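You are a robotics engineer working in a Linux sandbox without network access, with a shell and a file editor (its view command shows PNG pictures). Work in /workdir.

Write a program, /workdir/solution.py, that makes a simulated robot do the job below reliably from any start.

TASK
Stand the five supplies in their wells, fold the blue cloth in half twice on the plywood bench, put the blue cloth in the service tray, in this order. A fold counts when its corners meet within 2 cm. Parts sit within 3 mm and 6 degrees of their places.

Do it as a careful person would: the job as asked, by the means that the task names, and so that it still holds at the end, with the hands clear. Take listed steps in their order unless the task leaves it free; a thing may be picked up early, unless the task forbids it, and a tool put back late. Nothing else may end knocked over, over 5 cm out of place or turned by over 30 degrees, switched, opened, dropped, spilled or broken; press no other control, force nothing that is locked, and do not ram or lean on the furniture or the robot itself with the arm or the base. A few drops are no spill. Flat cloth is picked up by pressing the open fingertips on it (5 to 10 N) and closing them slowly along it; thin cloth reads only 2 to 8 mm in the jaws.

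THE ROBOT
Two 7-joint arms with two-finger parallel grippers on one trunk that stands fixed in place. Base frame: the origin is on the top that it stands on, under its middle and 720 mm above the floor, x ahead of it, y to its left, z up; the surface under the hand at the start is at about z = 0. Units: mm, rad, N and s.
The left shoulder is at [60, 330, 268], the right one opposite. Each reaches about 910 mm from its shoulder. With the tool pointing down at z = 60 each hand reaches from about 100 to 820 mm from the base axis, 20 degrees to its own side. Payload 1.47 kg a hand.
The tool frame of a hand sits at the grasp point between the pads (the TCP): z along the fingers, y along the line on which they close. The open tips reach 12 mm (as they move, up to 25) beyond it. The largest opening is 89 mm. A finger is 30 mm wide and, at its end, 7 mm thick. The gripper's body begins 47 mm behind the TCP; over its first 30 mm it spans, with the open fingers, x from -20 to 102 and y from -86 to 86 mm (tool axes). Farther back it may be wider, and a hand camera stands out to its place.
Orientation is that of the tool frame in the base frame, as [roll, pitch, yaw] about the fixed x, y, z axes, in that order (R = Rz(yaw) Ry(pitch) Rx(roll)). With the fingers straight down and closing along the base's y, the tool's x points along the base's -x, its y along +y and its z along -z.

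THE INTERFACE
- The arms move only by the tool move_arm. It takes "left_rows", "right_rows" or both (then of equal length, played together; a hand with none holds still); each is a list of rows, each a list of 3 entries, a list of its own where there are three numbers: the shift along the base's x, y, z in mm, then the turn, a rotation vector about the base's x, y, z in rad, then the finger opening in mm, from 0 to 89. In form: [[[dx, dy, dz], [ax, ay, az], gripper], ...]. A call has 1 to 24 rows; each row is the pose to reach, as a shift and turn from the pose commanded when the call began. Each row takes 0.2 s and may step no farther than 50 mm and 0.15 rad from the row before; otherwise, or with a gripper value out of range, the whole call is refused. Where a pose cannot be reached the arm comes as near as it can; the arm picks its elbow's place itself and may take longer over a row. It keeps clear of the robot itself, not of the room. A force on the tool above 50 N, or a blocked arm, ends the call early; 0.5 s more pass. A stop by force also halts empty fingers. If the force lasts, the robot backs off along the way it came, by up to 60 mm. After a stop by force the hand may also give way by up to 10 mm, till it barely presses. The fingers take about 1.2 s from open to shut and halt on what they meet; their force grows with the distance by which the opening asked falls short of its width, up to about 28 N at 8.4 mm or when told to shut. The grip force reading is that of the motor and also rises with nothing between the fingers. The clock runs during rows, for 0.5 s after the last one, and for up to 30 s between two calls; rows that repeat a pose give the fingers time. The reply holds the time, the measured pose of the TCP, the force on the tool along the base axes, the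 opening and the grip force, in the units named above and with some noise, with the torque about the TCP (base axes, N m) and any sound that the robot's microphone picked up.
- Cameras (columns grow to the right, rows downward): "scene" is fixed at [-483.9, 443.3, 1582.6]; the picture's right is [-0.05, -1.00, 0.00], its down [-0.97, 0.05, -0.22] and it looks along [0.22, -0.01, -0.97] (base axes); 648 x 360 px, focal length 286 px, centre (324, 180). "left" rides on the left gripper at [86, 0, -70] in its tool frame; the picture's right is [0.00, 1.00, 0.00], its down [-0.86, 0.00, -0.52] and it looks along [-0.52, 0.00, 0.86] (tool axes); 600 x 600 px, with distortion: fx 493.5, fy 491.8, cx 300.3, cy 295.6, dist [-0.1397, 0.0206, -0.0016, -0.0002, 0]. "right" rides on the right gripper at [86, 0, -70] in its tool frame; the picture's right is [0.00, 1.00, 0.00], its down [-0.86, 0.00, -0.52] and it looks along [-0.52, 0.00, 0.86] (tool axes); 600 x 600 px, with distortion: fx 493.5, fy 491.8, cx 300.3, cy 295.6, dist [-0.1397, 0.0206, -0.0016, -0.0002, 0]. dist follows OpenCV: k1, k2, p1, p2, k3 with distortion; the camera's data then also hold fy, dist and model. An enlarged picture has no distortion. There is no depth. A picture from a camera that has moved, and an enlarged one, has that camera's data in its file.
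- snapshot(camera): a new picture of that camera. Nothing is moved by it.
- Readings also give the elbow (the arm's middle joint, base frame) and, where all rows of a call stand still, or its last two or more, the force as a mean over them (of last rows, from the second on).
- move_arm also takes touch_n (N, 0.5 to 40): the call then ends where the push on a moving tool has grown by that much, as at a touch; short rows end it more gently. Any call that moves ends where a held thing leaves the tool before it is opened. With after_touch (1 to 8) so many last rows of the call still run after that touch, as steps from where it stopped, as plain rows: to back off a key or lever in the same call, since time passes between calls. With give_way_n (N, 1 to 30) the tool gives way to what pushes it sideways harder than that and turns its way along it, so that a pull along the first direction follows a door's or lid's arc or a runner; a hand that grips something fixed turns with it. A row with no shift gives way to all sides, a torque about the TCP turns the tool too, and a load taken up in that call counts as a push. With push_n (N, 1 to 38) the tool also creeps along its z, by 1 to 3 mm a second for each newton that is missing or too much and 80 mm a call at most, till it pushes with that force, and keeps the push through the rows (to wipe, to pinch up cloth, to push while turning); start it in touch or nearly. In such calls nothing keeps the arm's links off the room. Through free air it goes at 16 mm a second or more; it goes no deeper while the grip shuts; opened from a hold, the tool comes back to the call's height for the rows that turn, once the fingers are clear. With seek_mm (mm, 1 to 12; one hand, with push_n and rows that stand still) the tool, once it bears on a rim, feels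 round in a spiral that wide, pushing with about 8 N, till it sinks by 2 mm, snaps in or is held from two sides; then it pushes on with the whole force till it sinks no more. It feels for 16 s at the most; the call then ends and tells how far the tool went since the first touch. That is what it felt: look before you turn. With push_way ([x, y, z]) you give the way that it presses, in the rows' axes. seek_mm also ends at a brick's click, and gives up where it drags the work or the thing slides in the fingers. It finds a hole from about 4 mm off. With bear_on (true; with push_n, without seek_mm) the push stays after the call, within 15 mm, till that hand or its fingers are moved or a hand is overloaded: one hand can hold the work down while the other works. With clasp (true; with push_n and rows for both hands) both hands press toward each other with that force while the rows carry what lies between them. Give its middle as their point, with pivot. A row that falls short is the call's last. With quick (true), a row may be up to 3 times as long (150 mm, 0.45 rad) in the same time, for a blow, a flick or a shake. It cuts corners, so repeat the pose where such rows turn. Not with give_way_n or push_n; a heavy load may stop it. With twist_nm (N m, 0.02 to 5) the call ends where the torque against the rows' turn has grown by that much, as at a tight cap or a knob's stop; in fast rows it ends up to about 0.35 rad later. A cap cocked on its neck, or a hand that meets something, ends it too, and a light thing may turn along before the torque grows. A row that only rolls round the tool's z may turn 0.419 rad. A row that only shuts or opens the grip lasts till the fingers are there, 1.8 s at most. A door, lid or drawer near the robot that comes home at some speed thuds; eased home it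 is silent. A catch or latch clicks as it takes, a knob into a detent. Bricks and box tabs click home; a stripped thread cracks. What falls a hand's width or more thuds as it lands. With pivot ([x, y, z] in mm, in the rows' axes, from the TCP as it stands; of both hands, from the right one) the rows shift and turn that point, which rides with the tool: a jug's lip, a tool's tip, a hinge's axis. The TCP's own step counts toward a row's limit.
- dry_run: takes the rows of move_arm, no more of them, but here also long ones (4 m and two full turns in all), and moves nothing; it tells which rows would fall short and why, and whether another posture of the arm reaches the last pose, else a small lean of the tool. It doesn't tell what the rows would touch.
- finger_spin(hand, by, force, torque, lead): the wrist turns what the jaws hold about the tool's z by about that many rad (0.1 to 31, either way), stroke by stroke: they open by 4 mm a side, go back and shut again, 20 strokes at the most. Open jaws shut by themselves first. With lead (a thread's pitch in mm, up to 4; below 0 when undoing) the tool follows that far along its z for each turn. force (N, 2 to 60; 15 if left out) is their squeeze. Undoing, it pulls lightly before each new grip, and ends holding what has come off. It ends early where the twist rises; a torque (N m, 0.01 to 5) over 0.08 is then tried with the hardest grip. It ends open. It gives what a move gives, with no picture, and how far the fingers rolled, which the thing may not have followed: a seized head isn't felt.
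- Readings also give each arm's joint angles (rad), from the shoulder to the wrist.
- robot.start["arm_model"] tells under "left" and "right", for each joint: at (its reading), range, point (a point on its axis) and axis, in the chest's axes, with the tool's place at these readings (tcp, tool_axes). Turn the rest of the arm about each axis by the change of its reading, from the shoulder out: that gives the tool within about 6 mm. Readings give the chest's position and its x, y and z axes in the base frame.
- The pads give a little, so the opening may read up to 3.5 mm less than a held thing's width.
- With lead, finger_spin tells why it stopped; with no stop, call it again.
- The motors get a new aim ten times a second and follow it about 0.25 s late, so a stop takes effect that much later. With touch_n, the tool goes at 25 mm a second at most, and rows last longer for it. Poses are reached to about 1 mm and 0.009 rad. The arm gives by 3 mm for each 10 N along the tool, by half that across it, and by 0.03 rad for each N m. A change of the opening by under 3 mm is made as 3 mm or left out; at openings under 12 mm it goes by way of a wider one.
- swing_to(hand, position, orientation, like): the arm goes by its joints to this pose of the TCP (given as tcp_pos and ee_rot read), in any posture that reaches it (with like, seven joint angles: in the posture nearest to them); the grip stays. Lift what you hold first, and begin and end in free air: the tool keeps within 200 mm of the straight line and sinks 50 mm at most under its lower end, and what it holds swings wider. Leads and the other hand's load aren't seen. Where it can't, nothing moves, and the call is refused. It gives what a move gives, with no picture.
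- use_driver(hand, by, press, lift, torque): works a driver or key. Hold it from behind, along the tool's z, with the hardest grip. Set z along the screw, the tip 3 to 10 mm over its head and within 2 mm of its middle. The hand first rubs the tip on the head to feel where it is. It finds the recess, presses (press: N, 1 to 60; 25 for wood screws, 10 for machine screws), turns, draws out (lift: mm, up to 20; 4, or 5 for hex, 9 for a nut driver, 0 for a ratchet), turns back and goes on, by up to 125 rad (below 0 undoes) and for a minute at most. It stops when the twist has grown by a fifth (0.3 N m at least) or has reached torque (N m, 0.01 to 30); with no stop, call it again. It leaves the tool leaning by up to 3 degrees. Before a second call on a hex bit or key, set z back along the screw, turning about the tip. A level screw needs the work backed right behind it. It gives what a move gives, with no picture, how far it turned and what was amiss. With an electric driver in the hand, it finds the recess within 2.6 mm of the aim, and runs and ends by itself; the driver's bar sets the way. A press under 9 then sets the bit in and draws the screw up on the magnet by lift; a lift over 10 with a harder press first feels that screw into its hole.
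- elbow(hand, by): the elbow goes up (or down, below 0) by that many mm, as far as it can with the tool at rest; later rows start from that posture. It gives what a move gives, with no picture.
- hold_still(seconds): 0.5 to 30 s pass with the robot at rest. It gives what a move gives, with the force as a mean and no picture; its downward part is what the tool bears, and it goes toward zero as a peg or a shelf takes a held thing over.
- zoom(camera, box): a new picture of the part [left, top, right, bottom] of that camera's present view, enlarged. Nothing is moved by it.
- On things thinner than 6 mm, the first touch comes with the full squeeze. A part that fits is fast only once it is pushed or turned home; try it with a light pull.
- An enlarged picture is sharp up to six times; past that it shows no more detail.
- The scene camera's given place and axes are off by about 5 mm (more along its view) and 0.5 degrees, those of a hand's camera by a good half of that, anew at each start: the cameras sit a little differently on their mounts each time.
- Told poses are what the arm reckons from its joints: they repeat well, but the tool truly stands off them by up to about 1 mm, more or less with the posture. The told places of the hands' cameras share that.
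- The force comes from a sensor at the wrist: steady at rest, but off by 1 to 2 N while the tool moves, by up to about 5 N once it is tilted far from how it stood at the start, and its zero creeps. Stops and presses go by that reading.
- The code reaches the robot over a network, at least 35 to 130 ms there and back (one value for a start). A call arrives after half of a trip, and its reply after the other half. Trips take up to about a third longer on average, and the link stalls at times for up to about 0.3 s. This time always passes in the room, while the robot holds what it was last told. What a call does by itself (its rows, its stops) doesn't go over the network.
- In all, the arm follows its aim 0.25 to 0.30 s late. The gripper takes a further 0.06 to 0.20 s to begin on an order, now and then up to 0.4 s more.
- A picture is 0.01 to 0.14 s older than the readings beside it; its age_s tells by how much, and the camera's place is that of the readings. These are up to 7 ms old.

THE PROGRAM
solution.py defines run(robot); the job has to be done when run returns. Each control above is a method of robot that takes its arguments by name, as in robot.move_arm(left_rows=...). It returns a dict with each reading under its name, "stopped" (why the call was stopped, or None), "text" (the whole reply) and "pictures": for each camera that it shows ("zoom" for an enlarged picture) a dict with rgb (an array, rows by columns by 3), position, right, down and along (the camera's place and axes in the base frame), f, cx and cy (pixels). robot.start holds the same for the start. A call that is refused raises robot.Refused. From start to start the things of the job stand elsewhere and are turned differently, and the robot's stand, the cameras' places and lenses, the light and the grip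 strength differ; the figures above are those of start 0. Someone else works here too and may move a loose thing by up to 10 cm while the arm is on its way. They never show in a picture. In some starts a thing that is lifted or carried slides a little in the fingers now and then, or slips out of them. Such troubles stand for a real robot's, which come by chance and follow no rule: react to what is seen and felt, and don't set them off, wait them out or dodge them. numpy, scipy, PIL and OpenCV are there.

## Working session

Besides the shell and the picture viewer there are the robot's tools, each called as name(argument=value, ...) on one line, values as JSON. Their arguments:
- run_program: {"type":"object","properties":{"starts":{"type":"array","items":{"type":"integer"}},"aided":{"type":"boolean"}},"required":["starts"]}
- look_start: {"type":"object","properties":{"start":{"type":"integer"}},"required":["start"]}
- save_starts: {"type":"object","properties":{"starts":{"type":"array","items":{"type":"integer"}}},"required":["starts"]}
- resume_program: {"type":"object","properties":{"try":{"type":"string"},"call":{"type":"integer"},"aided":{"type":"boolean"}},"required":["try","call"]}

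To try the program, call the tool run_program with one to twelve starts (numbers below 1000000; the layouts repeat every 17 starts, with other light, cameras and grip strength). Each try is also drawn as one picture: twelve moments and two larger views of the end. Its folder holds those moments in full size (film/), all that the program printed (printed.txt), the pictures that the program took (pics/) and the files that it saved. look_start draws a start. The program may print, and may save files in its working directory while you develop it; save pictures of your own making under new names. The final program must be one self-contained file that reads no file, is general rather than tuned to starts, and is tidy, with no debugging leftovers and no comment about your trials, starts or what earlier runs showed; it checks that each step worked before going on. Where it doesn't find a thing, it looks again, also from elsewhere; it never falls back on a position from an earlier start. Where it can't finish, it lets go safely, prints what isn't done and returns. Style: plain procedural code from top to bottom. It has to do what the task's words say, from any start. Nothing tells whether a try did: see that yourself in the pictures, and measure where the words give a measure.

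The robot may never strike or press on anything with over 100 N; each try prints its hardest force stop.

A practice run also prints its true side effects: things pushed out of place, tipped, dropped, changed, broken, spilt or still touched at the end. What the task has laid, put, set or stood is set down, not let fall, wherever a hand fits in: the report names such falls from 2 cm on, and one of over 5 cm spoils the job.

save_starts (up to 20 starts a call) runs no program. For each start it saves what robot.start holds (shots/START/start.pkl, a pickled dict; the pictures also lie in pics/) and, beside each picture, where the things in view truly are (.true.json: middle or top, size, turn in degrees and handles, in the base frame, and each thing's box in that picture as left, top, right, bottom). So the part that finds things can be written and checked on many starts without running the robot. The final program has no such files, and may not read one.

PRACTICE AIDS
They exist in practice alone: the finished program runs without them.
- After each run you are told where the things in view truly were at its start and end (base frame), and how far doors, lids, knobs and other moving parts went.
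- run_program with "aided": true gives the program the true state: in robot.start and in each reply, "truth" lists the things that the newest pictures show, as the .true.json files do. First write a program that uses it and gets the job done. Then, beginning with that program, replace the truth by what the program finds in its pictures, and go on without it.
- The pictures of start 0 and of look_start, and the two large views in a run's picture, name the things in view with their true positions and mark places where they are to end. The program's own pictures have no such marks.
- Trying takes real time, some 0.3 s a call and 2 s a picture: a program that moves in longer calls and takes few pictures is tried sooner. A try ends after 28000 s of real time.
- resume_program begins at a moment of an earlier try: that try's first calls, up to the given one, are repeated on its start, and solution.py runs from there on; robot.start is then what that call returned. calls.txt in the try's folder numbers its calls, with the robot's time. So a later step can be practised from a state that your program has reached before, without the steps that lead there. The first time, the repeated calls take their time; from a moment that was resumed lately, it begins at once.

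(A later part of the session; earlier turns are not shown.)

View /tmp/m.png

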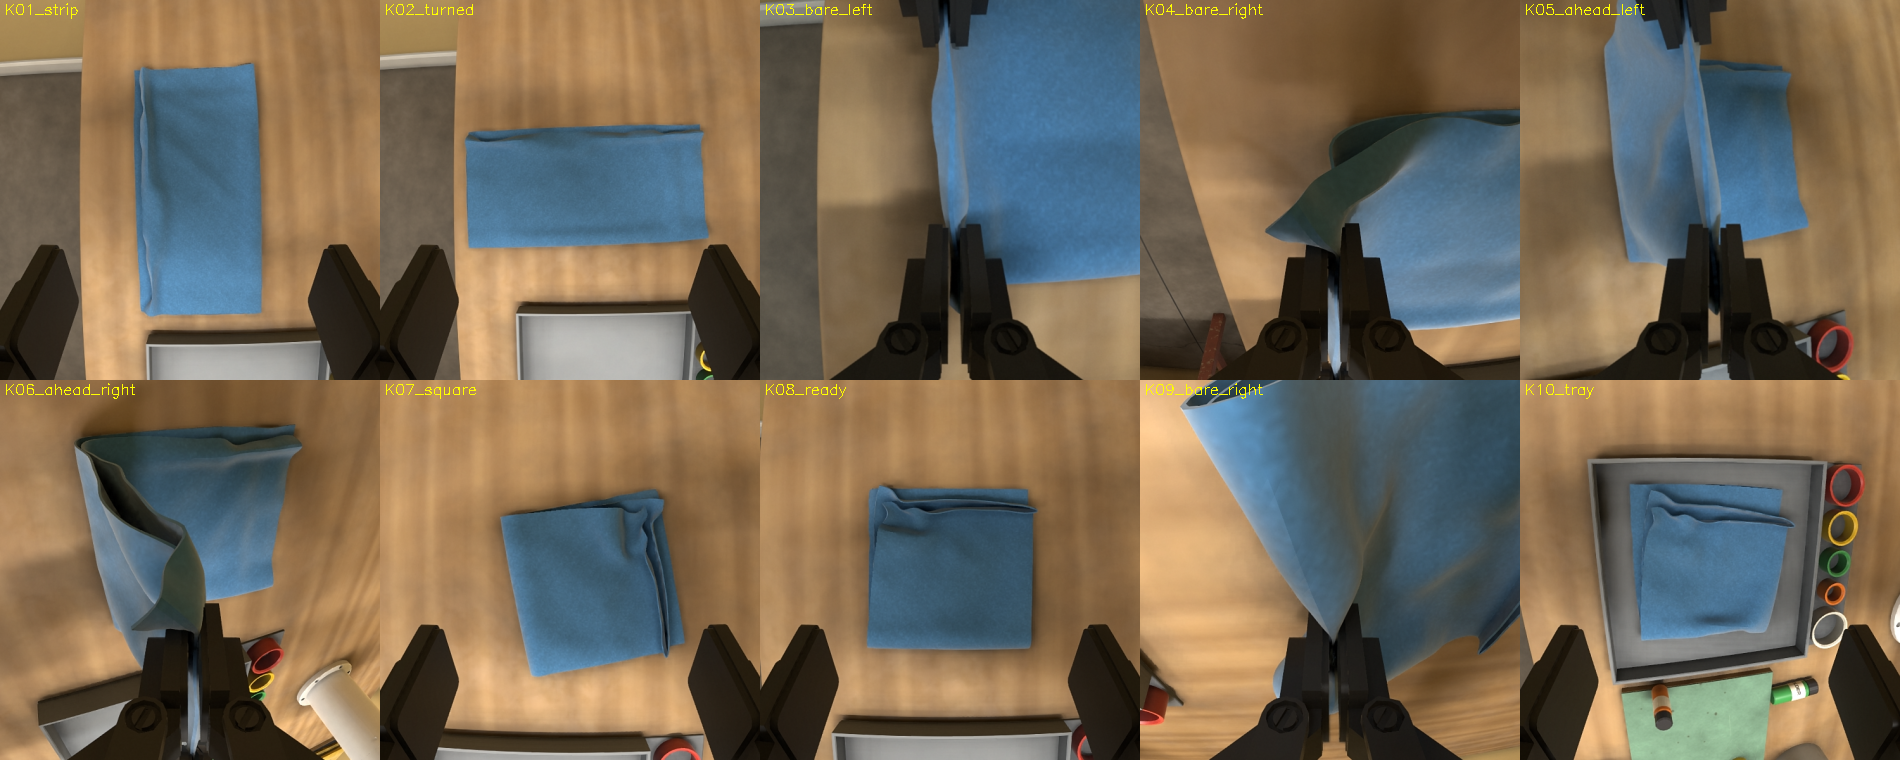

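```bash
cd /workdir && ls && wc -l src/* dev/*.py && cat src/0_debug.py src/1_motion.py
```

```text
build.sh
dev
pics
runs
shots
solution.py
src
start0
summ.py
    43 src/0_debug.py
   273 src/1_motion.py
   124 src/2_tray.py
   173 src/3_see_supplies.py
   297 src/4_supplies.py
   142 src/5_see_cloth.py
   176 src/6_cloth.py
   222 src/7_fold.py
    15 src/9_main.py
    19 dev/begin.py
    17 dev/crop.py
    16 dev/data.py
    22 dev/exp.py
    12 dev/exp_cloth.py
    98 dev/exp_common.py
    62 dev/exp_e1.py
    18 dev/exp_e10.py
    17 dev/exp_e11.py
    17 dev/exp_e12.py
    92 dev/exp_e2.py
    34 dev/exp_e3.py
    54 dev/exp_e4.py
    28 dev/exp_e5.py
    27 dev/exp_e6.py
    55 dev/exp_e7.py
    39 dev/exp_e8.py
    26 dev/exp_e9.py
    39 dev/exp_f1.py
     9 dev/exp_f2.py
    25 dev/exp_iron.py
    16 dev/exp_park.py
    23 dev/exp_roll.py
    10 dev/exp_supplies.py
    35 dev/exp_views.py
    13 dev/grid.py
    10 dev/k.py
    17 dev/kin.py
    17 dev/lib.py
    12 dev/mont.py
    16 dev/raw.py
    14 dev/seq.py
    26 dev/t_survey.py
  2400 total
import pickle
import numpy as np
LOG = open('log.txt', 'a', buffering=1)
np.set_printoptions(precision=1, suppress=True, linewidth=200)
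def note(*a): print(*a, file=LOG)
def log(r, hs, tag=''):
    for h in hs:
        p = pose(h)
        note(f"{r['time']:6.1f} {tag} {h[0]} {p[:3]} l{np.degrees(p[3:5]).round(1)} y{np.degrees(p[5]):.0f} F{S['frame'].T@r[h+'_wrist_force']} w{r[h+'_gripper_width']} T{(S['frame'].T@r[h+'_ft_torque']*1000).round()} q{np.round(r[h+'_joint angles'],1).tolist()}")
    std = ('time:', 'left_', 'right_', 'chest', 'left joints', 'right joints', 'stops so far')
    for l in r['text'].split('\n'):
        if not l.startswith(std): note('    >>', l)
def truth(name):
    for t in S.get('truth') or []:
        if t['name'] == name and 'centre' in t: return t
def true_corners(tag=''):
    t = truth('blue cloth')
    if not t: return None
    C = np.array(t['own_corners']) @ S['frame']
    d = [round(size(C[i] - C[j])) for i, j in ((0, 1), (1, 2), (2, 3), (3, 0), (0, 2), (1, 3))]
    note('   CLOTH', tag, round(S['reply']['time']), C.round().astype(int).tolist(), d, t['lies_open'], t['top_z']); return C
def keep(tag, **what):
    S['n'] = S.get('n', 0) + 1
    file = f"K{S['n']:02d}_{tag}"
    pickle.dump(dict(what, truth=S.get('truth'), frame=S['frame'], tray=S.get('tray')), open(file + '.pkl', 'wb'))
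    return file
def keep_cloth(tag, picture, top, low, outline, marks=()):
    C = true_corners(tag)
    name = keep(tag, picture=picture)
    im = np.ascontiguousarray(top[..., ::-1].astype(np.uint8))
    at = lambda p: tuple(int(x) for x in np.asarray(p)[:2] - low)
    if outline is not None: cv2.drawContours(im, [(outline - low).astype(np.int32)[:, None]], -1, (255, 255, 255), 1)
    for p in marks: cv2.circle(im, at(p), 7, (0, 255, 255), 1)
    for p in C if C is not None else []: cv2.circle(im, at(p), 4, (0, 0, 255), -1)
    cv2.imwrite(name + '.png', im[::-1])

def true_place(name):
    t = truth(name)
    return t and (np.array(t['centre']) @ S['frame'], t['tilt'])
def keep_marked(tag, picture, points):
    im = np.ascontiguousarray(picture['rgb'][..., ::-1])
    for q in np.nan_to_num(project(picture, points)).astype(int): cv2.circle(im, tuple(map(int, q)), 4, (0, 255, 255), 1)
    cv2.imwrite(keep(tag, picture=picture) + '.jpg', im)
import cv2
import numpy as np
from scipy.optimize import least_squares
from scipy.spatial.transform import Rotation as Rot

HANDS = ('left', 'right')
DEG = np.pi / 180
DOWN = np.diag([-1., 1., -1.])
SHOULDER_Z = 268
MAST_RADIUS = 55
CAMERA_AT = np.array([86., 0., -70.])
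CAMERA_TILT = 31.15 * DEG
U, V, UP = np.array([1., 0.]), np.array([0., 1.]), np.array([0., 0., 1.])

# What is known while the program runs: the robot, its last reply, the bench frame and so on.
S = {}


# ---------------------------------------------------------------- geometry
# All places are in the bench frame: u along the bench, v across it, z up.
# A pose is [u, v, z, lean toward u, lean toward v, yaw, finger opening].

def size(v):
    return float(np.linalg.norm(v))


def unit(v):
    return np.asarray(v, float) / max(size(v), 1e-9)


def heading(v):
    return np.arctan2(v[1], v[0])


def way(angle):
    return np.array([np.cos(angle), np.sin(angle)])


def across(v):
    return np.array([-v[1], v[0]])


def turning(a, b):
    """The shortest rotation from one direction to another."""
    normal = np.cross(a, b)
    return Rot.from_rotvec(unit(normal) * np.arctan2(size(normal), np.dot(a, b))).as_matrix()


def shoulder(hand):
    return (S['frame'].T @ [60, 330 if hand == 'left' else -330, 0])[:2]


def axes(p):
    return Rot.from_rotvec([p[4], -p[3], 0]).as_matrix() @ Rot.from_euler('z', p[5]).as_matrix() @ DOWN


def lean_and_yaw(R):
    lean = unit(R[:2, 2]) * np.arccos(np.clip(-R[2, 2], -1, 1))
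    turn = Rot.from_rotvec([lean[1], -lean[0], 0]).as_matrix().T @ R @ DOWN
    return lean, np.arctan2(turn[1, 0], turn[0, 0])


def make_pose(hand, at, yaw, lean=(0, 0), grip=None):
    """A pose whose yaw is unwound into the range of the wrist."""
    outward = heading(np.asarray(at)[:2] - shoulder(hand))
    return np.array([*at, *lean, outward + (yaw - outward) % (2 * np.pi), S['grip'][hand] if grip is None else grip])


def pose_with(hand, at, R, grip=None):
    lean, yaw = lean_and_yaw(R)
    return make_pose(hand, at, yaw, lean, grip)


def pose(hand):
    """The present pose of a hand."""
    reply, frame = S['reply'], S['frame']
    at = frame.T @ reply[hand + '_tcp_pos']
    lean, yaw = lean_and_yaw(frame.T @ Rot.from_euler('xyz', reply[hand + '_ee_rot']).as_matrix())
    q = reply[hand + '_joint angles']
    wound = heading(at[:2] - shoulder(hand)) + np.pi + (q[6] + q[4] * np.cos(q[5])) * (1 if hand == 'left' else -1)
    return np.array([*at, *lean, wound + (yaw - wound + np.pi) % (2 * np.pi) - np.pi, S['grip'][hand]])


def backed_off(p, distance):
    return np.array([*(p[:3] - axes(p)[:, 2] * distance), *p[3:]])


def shifted(p, by=(0, 0), up=0, grip=None):
    return np.array([p[0] + by[0], p[1] + by[1], p[2] + up, *p[3:6], p[6] if grip is None else grip])


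def raised(p, z):
    return shifted(p, up=max(0, z - p[2]))


def tip_length(opening):
    return np.interp(opening, [40, 50, 60, 70, 80, 89], [24.5, 22.6, 21, 18.5, 15.5, 12])


def tip_height(p):
    """The height of the lowest corner of the fingertips."""
    R = axes(p)
    return p[2] + R[2, 2] * tip_length(p[6]) - 15 * abs(R[2, 0]) - (p[6] / 2 + 5) * abs(R[2, 1])


def stretch_of(hand, p):
    """The distance from shoulder to wrist that a pose needs."""
    z = axes(p)[:, 2]
    d = p[:3] - 247 * z - [*shoulder(hand), SHOULDER_Z]
    return size(d - 76 * unit(d - z * (d @ z)))


def in_reach(hand, p):
    return stretch_of(hand, p) < 623 - 14 * size(p[3:5])


def leaning(hand, at, point, yaw, toward=None, least=0, grip=None):
    """The pose that puts a point of the tool at a place, leaning no more than its reach needs."""
    toward = unit(np.asarray(at)[:2] - shoulder(hand) if toward is None else toward)
    for angle in np.arange(least, 88, 2) * DEG:
        p = make_pose(hand, at, yaw, toward * angle, grip)
        p[:3] -= axes(p) @ point
        p[2] += max(0, 2 - tip_height(p))
        if in_reach(hand, p):
            break
    return p


def camera_pose(hand, at, target, yaw, grip=89):
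    """The pose that has the hand's camera at a place, looking at a target."""
    along = unit(np.subtract(target, at))
    down = np.array([*way(yaw), 0])
    down = unit(down - along * (down @ along))
    c, s = np.cos(CAMERA_TILT), np.sin(CAMERA_TILT)
    R = np.array([np.cross(down, along), down, along]).T @ [[0, 1, 0], [-c, 0, -s], [-s, 0, c]]
    return pose_with(hand, at - R @ CAMERA_AT, R, grip)


# ---------------------------------------------------------------- motion

def opening(hand):
    return S['reply'][hand + '_gripper_width']


def rows_to(hand, poses):
    now, frame = pose(hand), S['frame']
    return [[(frame @ (p[:3] - now[:3])).tolist(),
             (frame @ Rot.from_matrix(axes(p) @ axes(now).T).as_rotvec()).tolist(),
             float(np.clip(p[6], 0, 89))] for p in poses]


def move(paths, step=45., turn=0.135, **options):
    """Moves the hands together through their lists of poses; False if a call ended early."""
    stops = {hand: [pose(hand), *path] for hand, path in paths.items()}
    rows = {hand: [] for hand in paths}
    for i in range(min(map(len, paths.values()))):
        legs = {hand: stops[hand][i + 1] - stops[hand][i] for hand in paths}
        n = int(np.ceil(max(max(1, size(d[:3]) / step, (size(d[3:5]) + abs(d[5])) / turn) for d in legs.values())))
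        for hand, d in legs.items():
            rows[hand] += [stops[hand][i] + d * k / n for k in range(1, n + 1)]
    while any(rows.values()):
        batch = {hand: rows_to(hand, rows[hand][:24]) for hand in paths}
        n = min([len(r) for r in batch.values()] + [i for r in batch.values() for i, x in enumerate(r) if size(x[1]) > 2.4])
        reply = S['reply'] = S['robot'].move_arm(**{hand + '_rows': r[:n] for hand, r in batch.items()}, **options)
        for hand in paths:
            S['grip'][hand] = rows[hand][n - 1][6]
            del rows[hand][:n]
        log(reply, paths)  #DBG
        if reply['stopped'] or 'short by' in reply['text']:
            return False
    return True


def move_fast(paths):
    return move(paths, step=120, turn=0.38, quick=True)


def rehearse(hand, poses):
    """What the robot says of a way through poses, without moving."""
    text = S['robot'].dry_run(**{hand + '_rows': rows_to(hand, poses)})['text']
    note('   dry', poses[-1][:3], np.round(poses[-1][3:6] / DEG), text[:230].replace('\n', ' '))  #DBG
    return text


def reachable(hand, poses):
    return 'short by' not in rehearse(hand, poses)


def elbow_up_joints(hand, p):
    """Rough joint angles of the plain posture, elbow up, for a pose."""
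    side = 1 if hand == 'right' else -1
    wrist = p[:3] - 247 * axes(p)[:, 2] - [*shoulder(hand), SHOULDER_Z]
    outward, out = heading(wrist), size(wrist[:2]) - 60
    far = np.clip(np.hypot(out, wrist[2]), 120, 640)
    rise = np.arctan2(wrist[2], out) + np.arccos(np.clip((298**2 + far**2 - 351**2) / (2 * 298 * far), -1, 1))
    q2 = np.pi / 2 - rise - 0.18
    q4 = np.pi + 0.39 - np.arccos(np.clip((298**2 + 351**2 - far**2) / (2 * 298 * 351), -1, 1))
    q6 = max(0.3, q4 - q2 - p[3:5] @ way(outward))
    q1 = outward + heading(S['frame'][:2, 0])
    return [float(q) for q in (side * q1, q2, 0, q4, 0, q6, side * (np.pi - p[5] + outward))]


def swing(hand, p):
    """Takes a hand through free air by its joints; False where there is no such way."""
    frame = S['frame']
    try:
        S['reply'] = S['robot'].swing_to(hand=hand, position=(frame @ p[:3]).tolist(), like=elbow_up_joints(hand, p),
                                         orientation=Rot.from_matrix(frame @ axes(p)).as_euler('xyz').tolist())
        log(S['reply'], [hand], 'swing')  #DBG
    except S['robot'].Refused as e:
        note('swing refused', p, e)  #DBG
        return False
    return not S['reply']['stopped']


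def travel(hand, p):
    """Takes an empty hand through free air to a pose."""
    if swing(hand, p):
        return abs(p[6] - S['grip'][hand]) < 3 or move({hand: [p]})
    return move({hand: [p]})


# ---------------------------------------------------------------- cameras

def corrected(picture, error):
    """The picture with its camera shifted and turned a little, in its own axes."""
    R = np.array([picture['right'], picture['down'], picture['along']]).T
    right, down, along = (R @ Rot.from_rotvec(error[3:]).as_matrix()).T
    return dict(picture, position=picture['position'] + R @ error[:3], right=right, down=down, along=along)


def in_frame(picture, frame):
    return dict(picture, **{key: frame.T @ picture[key] for key in ('position', 'right', 'down', 'along')})


def take_picture(hand):
    reply = S['robot'].snapshot(camera=hand)
    S['truth'] = reply.get('truth')  #DBG
    return corrected(in_frame(reply['pictures'][hand], S['frame']), S['camera error'].get(hand, np.zeros(6)))


def project(picture, points):
    """The pixels at which points appear; NaN for those far outside the view."""
    d = np.asarray(points, float) - picture['position']
    depth = d @ picture['along']
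    depth = np.where(depth > 1, depth, np.nan)
    x, y = d @ picture['right'] / depth, d @ picture['down'] / depth
    k1, k2, p1, p2, k3 = picture.get('dist', np.zeros(5))
    r2 = x * x + y * y
    scale = np.where(r2 < 1.3, 1 + r2 * (k1 + r2 * (k2 + r2 * k3)), np.nan)
    return np.stack([picture['cx'] + picture['f'] * (x * scale + 2 * p1 * x * y + p2 * (r2 + 2 * x * x)),
                     picture['cy'] + picture.get('fy', picture['f']) * (y * scale + p1 * (r2 + 2 * y * y) + 2 * p2 * x * y)], -1)


def sample(image, pixels):
    """An image's values at a two-dimensional array of pixels; zero outside it."""
    pixels = np.nan_to_num(pixels, nan=-9).astype(np.float32)
    return cv2.remap(image, pixels[..., 0], pixels[..., 1], cv2.INTER_LINEAR)


def colours_at(picture, points):
    return sample(picture['rgb'].astype(np.float32), project(picture, points))


def disc(diameter):
    return cv2.getStructuringElement(cv2.MORPH_ELLIPSE, (diameter, diameter))


def top_view(picture, low, high, z):
    """The picture as a map of the plane at height z, one pixel a millimetre; rows run along v."""
    u, v = np.meshgrid(np.arange(low[0], high[0]), np.arange(low[1], high[1]))
    return colours_at(picture, np.dstack([u, v, np.full(u.shape, z)]))
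```

```bash
cd /workdir && cat src/5_see_cloth.py src/6_cloth.py
```

```text
# ---------------------------------------------------------------- seeing the cloth

SIDE = 336


def blueness_of(colours):
    return (colours[..., 2] - colours[..., 0]) / (colours[..., 2] + colours[..., 0] + 12)


def cloth_outline(top, low):
    """The outline of the largest blue patch in a top view, or None."""
    top = cv2.GaussianBlur(top, (0, 0), 0.8)
    red, green, blue = cv2.split(top)
    blueness = blueness_of(top)
    core = ((blueness > 0.18) & (green > 1.1 * red) & (blue > 25)).astype(np.uint8)
    core = cv2.morphologyEx(core, cv2.MORPH_OPEN, disc(3))
    if core.sum() < 1500:
        return None
    bench = cv2.dilate(core, disc(31)) > cv2.dilate(core, disc(15))
    limit = np.median(blueness[bench])
    near = cv2.dilate(core, disc(13)) | cv2.morphologyEx(core, cv2.MORPH_CLOSE, disc(35))
    mask = near & (blueness > (limit + np.median(blueness[core > 0])) / 2 - 0.08)
    mask = cv2.morphologyEx(mask, cv2.MORPH_OPEN, disc(3))
    contours = cv2.findContours(mask, cv2.RETR_EXTERNAL, cv2.CHAIN_APPROX_NONE)[0]
    return max(contours, key=cv2.contourArea)[:, 0] + np.asarray(low, float)


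def area_of(outline):
    return cv2.contourArea(outline.astype(np.float32))


def tips_of(outline, radius=30):
    """The outline's tips, sharpest first, each as (place, inward direction, share of a disc that is cloth)."""
    pixels = np.round(outline - outline.min(0) + radius + 1).astype(np.int32)
    mask = np.zeros(pixels.max(0)[::-1] + radius + 2, np.float32)
    cv2.drawContours(mask, [pixels[:, None]], -1, 1, -1)
    y, x = np.mgrid[-radius:radius + 1, -radius:radius + 1].astype(np.float32)
    ring = (x * x + y * y <= radius * radius).astype(np.float32)
    share, dx, dy = [cv2.filter2D(mask, -1, k)[pixels[:, 1], pixels[:, 0]] for k in (ring / ring.sum(), ring * x, ring * y)]
    tips = []
    for i in np.argsort(share):
        if share[i] < 0.45 and all(size(outline[i] - tip[0]) > 30 for tip in tips):
            tips.append((outline[i], unit([dx[i], dy[i]]), share[i]))
    return tips


def fit_edge(outline, a, b):
    """The outline's straight edge near a to b, as (point, direction, share of its length that is on the line)."""
    point, along, length = (a + b) / 2, unit(b - a), size(b - a)
    for band in (14, 7, 4):
        s, off = (outline - point) @ along, (outline - point) @ across(along)
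        chosen = (abs(s) < length / 2 - 6) & (abs(off) < band)
        if chosen.sum() < 20:
            return point, along, 0
        slope, offset = np.polyfit(s[chosen], off[chosen], 1)
        point, along = point + across(along) * offset, unit(along + across(along) * slope)
    return point, along, len(np.unique(np.floor(s[chosen] / 4))) * 4 / (length - 8)


def crossing(first, second):
    return first[0] + first[1] * np.linalg.solve(np.array([first[1], -second[1]]).T, second[0] - first[0])[0]


def corner_near(outline, guess, ways, reach):
    """Where the edges meet that leave a guessed corner in two directions."""
    first, second = [fit_edge(outline, guess + along * 10, guess + along * length) for along, length in zip(ways, reach)]
    return crossing(first, second) if min(first[2], second[2]) > 0.45 and abs(first[1] @ second[1]) < 0.4 else guess


def corners_of(outline):
    """The corners of a roughly rectangular outline: front right, front left, back left, back right."""
    box = cv2.boxPoints(cv2.minAreaRect(outline.astype(np.float32))).astype(float)
    box = np.roll(box, -np.argmax([unit(box[k] - box[(k + 1) % 4]) @ U for k in range(4)]), 0)
    edges = [fit_edge(outline, box[k], box[(k + 1) % 4]) for k in range(4)]
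    if max(abs(edges[k - 1][1] @ edges[k][1]) for k in range(4)) > 0.5:
        return box
    return np.array([corner_near(outline, crossing(edges[k - 1], edges[k]), (edges[k][1], -edges[k - 1][1]), (120, 120)) for k in range(4)])


def sides_of(corners):
    """The lengths of the front, left, back and right sides."""
    return np.linalg.norm(np.roll(corners, -1, 0) - corners, axis=1)


def gap_at(outline, corner):
    """How much of a corner is missing, as where it is bent over."""
    return np.linalg.norm(outline - corner, axis=1).min()


def lies_spread(outline):
    """Whether the cloth lies open, with a whole edge toward the front."""
    b, a, back_left, back_right = corners_of(outline)
    along = unit(b - a)
    note('   note spread?', round(size(b - a)), round(along[1], 2), round(area_of(outline) / SIDE**2, 2), round(fit_edge(outline, a, b)[2], 2),  #DBG
         round(unit(a - back_left) @ along, 2), round(unit(b - back_right) @ along, 2), round(gap_at(outline, a)), round(gap_at(outline, b)))  #DBG
    return (abs(size(b - a) - SIDE) < 14 and along[0] > 0.92 and area_of(outline) > 0.68 * SIDE**2 and fit_edge(outline, a, b)[2] > 0.5
            and abs(unit(a - back_left) @ along) < 0.2 and abs(unit(b - back_right) @ along) < 0.2
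            and max(gap_at(outline, a), gap_at(outline, b)) < 36 and a[0] < 640)


def see_cloth(hand, camera, target, tag='look'):
    """Looks from a place at the bench right of the tray; gives the cloth's outline or None."""
    travel(hand, camera_pose(hand, np.array(camera), [*target, 0], np.pi))
    picture = take_picture(hand)
    low = np.round([S['tray'][0] + 124, -400])
    S['view'] = top_view(picture, low, (low[0] + 640, 500), 2.), low
    outline = cloth_outline(*S['view'])
    keep_cloth(tag, picture, *S['view'], outline, corners_of(outline) if outline is not None else [])  #DBG
    return outline


def look_at_cloth(centre, height=590, tag='look'):
    return see_cloth('right', (*centre, height), centre, tag)


def front_edge():
    """Where the plywood ends toward the front in the last view."""
    top, low = S['view']
    warmth = -np.median(blueness_of(top[:, 180:430]), 1)
    v = low[1] + np.arange(3, len(warmth) - 3)
    return v[np.argmax((warmth[:-6] - warmth[6:]) * (v > S['tray'][1] + TRAY_HALF[1]) * (np.median(top[6:, 180:430, 0], 1) > 3))]


def corner_ahead(hand, ahead):
    """The corner of the lying cloth ahead of a hand that holds the other end, and how much of it is missing; or None."""
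    side = U * (1 if hand == 'right' else -1)
    low = np.round(held_at(hand)[:2] + ahead * 155 - [130, 95])
    picture = take_picture(hand)
    top = top_view(picture, low, low + [260, 190], 1.)
    outline = cloth_outline(top, low)
    if outline is None:
        return None
    tip = outline[np.argmax(outline @ (side + ahead))]
    if top[tuple(np.clip(tip + ahead * 8 - low, 0, [259, 189]).astype(int)[::-1])].max() < 1:
        return None
    near = outline[np.linalg.norm(outline - tip, axis=1) < 55]
    corner = corner_near(outline, side * np.max(near @ side) + ahead * np.max(near @ ahead), (-side, -ahead), (100, 70))
    note('   note ahead', hand, tip, corner, round(gap_at(outline, corner), 1)); true_corners('ahead')  #DBG
    keep_marked('ahead_' + hand, picture, [[*tip, 1], [*corner, 1]])  #DBG
    return corner, gap_at(outline, corner)


# ---------------------------------------------------------------- spreading the cloth

def pinch_pose(hand, at, ridge, width):
    """Open fingertips on the bench at a place, set to raise a ridge along a direction."""
    toward = unit(ridge) * np.sign(ridge @ (at - shoulder(hand)))
    p = leaning(hand, (*at, 0), [0, 0, tip_length(width)], heading(ridge), toward, 0, width)
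    return shifted(p, toward * min(13, 60 * size(p[3:5])), -tip_height(p))


def press(paths, push):
    """Goes through poses while pressing down; a hair's shift from row to row keeps each of them at its time."""
    move({hand: [shifted(p, U * 0.03 * k) for k, p in enumerate(path)] for hand, path in paths.items()}, push_n=push, push_way=[0, 0, -1])


def press_down(poses, push):
    """Sets the fingertips down and waits till they press."""
    move({hand: [shifted(p, up=45), shifted(p, up=7)] for hand, p in poses.items()}, step=30)
    press({hand: [pose(hand)] * 9 for hand in poses}, push)


def closing(width):
    return [*np.arange(width, 12, -3.5), *[0] * 6]


def note_hold(hand):
    S['hold'][hand] = np.array([-np.clip(axes(pose(hand))[2, 0] * 40, -12, 12), 0, 22])


def holds_cloth(hand):
    return S['grip'][hand] == 0 and opening(hand) > 1.1


def held_at(hand):
    p = pose(hand)
    return p[:3] + axes(p) @ S['hold'][hand]


def carrying(hand, at, z, yaw, least=0, toward=None):
    """The pose that has the pinched cloth at a place; the right wrist stays far enough out to keep its elbow off the wall."""
    inward = shoulder(hand) - at
    if hand == 'right' and size(inward) < 410:
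        toward, least = inward, np.arcsin(min((410 - size(inward)) / 270, 0.7)) / DEG
    return leaning(hand, (*at, z), S['hold'][hand], yaw, toward, least)


def move_pairs(pairs, step=38):
    return move({hand: [pair[hand] for pair in pairs] for hand in HANDS}, step=step)


def let_go(hand, outward=np.zeros(2)):
    """Lowers what the hand has pinched, and opens while drawing off, so that neither finger drags the cloth."""
    p = shifted(pose(hand), up=min(0, 4 - tip_height(pose(hand))))
    steps = [(0, 0, 0), (14, 6, 0), (22, 10, 0), (32, 15, 0), (32, 15, 3), (32, 17, 15), (32, 19, 40), (32, 19, 110)]
    rows = [shifted(p, outward * by, up, width) for width, by, up in steps]
    if not move({hand: [shifted(p, up=max(0, 2 - tip_height(p))) for p in rows]}):
        move({hand: [shifted(pose(hand), grip=32), rows[-1]]})


def pinch_tip(hand, tip, depth=30, push=8):
    """Pinches the cloth near a tip, as nearly along its middle line as the reach allows."""
    place, inward, _ = tip
    at, outward = place + inward * depth, unit(place - shoulder(hand))
    for share in (0, 0.2, 0.5, 1, 3):
        ridge = unit(inward + outward * np.sign(outward @ inward) * share) * (1 if hand == 'right' else -1)
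        p = pinch_pose(hand, at, ridge, 36)
        if size(p[3:5]) < 42 * DEG:
            break
    travel(hand, shifted(p, up=110))
    press_down({hand: p}, push)
    press({hand: [shifted(pose(hand), grip=width) for width in closing(36)]}, push)
    note_hold(hand)
    move({hand: [shifted(pose(hand), up=14)]})
    note('   note pinched', hand, opening(hand))  #DBG
    if not holds_cloth(hand):
        let_go(hand)
    return holds_cloth(hand)


def pinch_top_layer(tip):
    """Pinches only the uppermost layer at a tip with the right hand."""
    for depth, push in ((38, 8), (38, 12), (44, 8), (34, 12)):
        if holds_cloth('right'):
            let_go('right')
        if pinch_tip('right', tip, depth, push) and opening('right') < 3.6:
            break
    return holds_cloth('right')


def park_left():
    travel('left', make_pose('left', (130, 400, 330), np.pi, (10 * DEG, 0), 36))


def drag_out():
    """Hangs the held cloth over the front edge and drags it onto the bench; gives its trailing corner, or None."""
    start, along = np.array([max(S['tray'][0] + 155, 490), S['edge'] + 45]), way(-80 * DEG)
    here, yaw = held_at('right')[:2], pose('right')[5]
    move({'right': [carrying('right', here, 200, yaw), carrying('right', (here + start) / 2, 430, yaw)]})
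    if not holds_cloth('right'):
        return None
    move({'right': [carrying('right', start, z, np.pi) for z in (480, 250, 70)] + [carrying('right', start + along * 380, 60, np.pi)]})
    target = start + along * 110
    for drawn in range(428, 580, 48):
        move({'right': [carrying('right', start + along * drawn, 45, np.pi)]})
        outline = see_cloth('left', (*(target - U * 50), 300), target, 'trail')
        if outline is not None and outline[:, 1].max() < S['edge'] - 8:
            return min(tips_of(outline), key=lambda tip: tip[0] @ along + 100 * tip[2], default=None)
    return None


def lay_out_wide(first):
    """Lifts the cloth with both hands and drags it down flat; the right hand lets go.

    Held across, it is laid forward as a triangle; held by one edge, it is drawn back over the bench's front edge."""
    tray_u, edge, start = S['tray'][0], S['edge'], held_at('left')[:2]
    line, yaws = held_at('right')[:2] - start, np.array([pose(hand)[5] for hand in HANDS])
    span, middle = size(line) + (15 if first else -2), np.array([tray_u + 165, edge - 130])

    def pair(left, z, angle, yaws=(np.pi, np.pi)):
        return {'left': carrying('left', left, z, yaws[0], 14), 'right': carrying('right', left + way(angle) * span, z, yaws[1])}
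    move_pairs([pair(start + (middle - start) * s, z, heading(line) * (1 - s) - 25 * DEG * s, yaws + (np.pi - yaws) * s)
                for s, z in ((0, 100), (0.33, 230), (0.66, 330), (1, 380))], 45)
    note('   note span', round(size(line)), round(span), opening('left'), opening('right'))  #DBG
    if first or span > 335 or not (holds_cloth('left') and holds_cloth('right')):
        end, ahead, ends = np.array([max(tray_u + 190, 510), edge - 25]), way(68 * DEG), (158 * DEG, 158 * DEG)
        move_pairs([pair(end - ahead * s, z, -22 * DEG, ends) for s, z in ((350, 310), (345, 275), (220, 205), (60, 45), (0, 8))])
        return let_go('right', ahead)
    ends = (215 * DEG, 145 * DEG)
    move_pairs([pair(np.array([tray_u + min(190, 485 - span), edge + 40]), z, 0) for z in (380, 200, 55)], 45)
    move_pairs([pair(S['work'] + [205, -back], z, 0, ends) for back, z in ((140, 50), (320, 45), (305, 8))])
    let_go('right', -V)


def next_tip(outline):
    """The tip that is most likely the next corner, anticlockwise, after the one in the left hand."""
    hold = held_at('left')[:2]
    tips = [tip for tip in tips_of(outline) if size(tip[0] - hold) > 200 and 330 < size(tip[0] - shoulder('right')) < 850]
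    ring = [tip for tip in tips if 262 < size(tip[0] - hold) < 340]
    next_ones = [tip for tip in ring if across(tip[0] - hold) @ (outline.mean(0) - hold) > 0]
    return min(next_ones or ring or tips, key=lambda tip: tip[2], default=None)


def view_of_bench(tag='bench'):
    return look_at_cloth(S['tray'] + [365, 55], 590, tag)


def shake_out(outline, attempt):
    """Finds a corner of the cloth by dragging it, then the next one by laying it out, and spreads it by these two."""
    tips = sorted(tips_of(outline), key=lambda tip: not 400 < size(tip[0] - shoulder('right')) < 760)
    corner = drag_out() if tips and pinch_tip('right', tips[attempt // 2 % min(len(tips), 3)]) else None
    if corner is not None and (pinch_tip('left', corner) or pinch_tip('left', corner, 38, 12)):
        for lay in range(3):
            lay_out_wide(lay == 0)
            outline = view_of_bench('wide')
            if outline is None or lies_spread(outline) or not holds_cloth('left') or lay == 2:
                break
            tip = next_tip(outline)
            if tip is None or not pinch_top_layer(tip):
                break
    for hand in HANDS:
        if S['grip'][hand] == 0:
            let_go(hand)


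def smooth_corner(corner, inward):
    """Strokes a corner that stands up outward with the shut fingers, and presses it flat."""
    yaw = heading(across(inward) * -np.sign(across(inward)[0]))

    def at(inside, z):
        p = leaning('right', (*(corner + inward * inside), 0), [0, 0, tip_length(0)], yaw, grip=0)
        return shifted(p, up=z - tip_height(p))
    travel('right', at(65, 80))
    move({'right': [at(65, 5), at(12, 4.5)]}, step=10)
    press({'right': [pose('right')] * 7}, 8)
    move({'right': [shifted(pose('right'), up=60)]})
```

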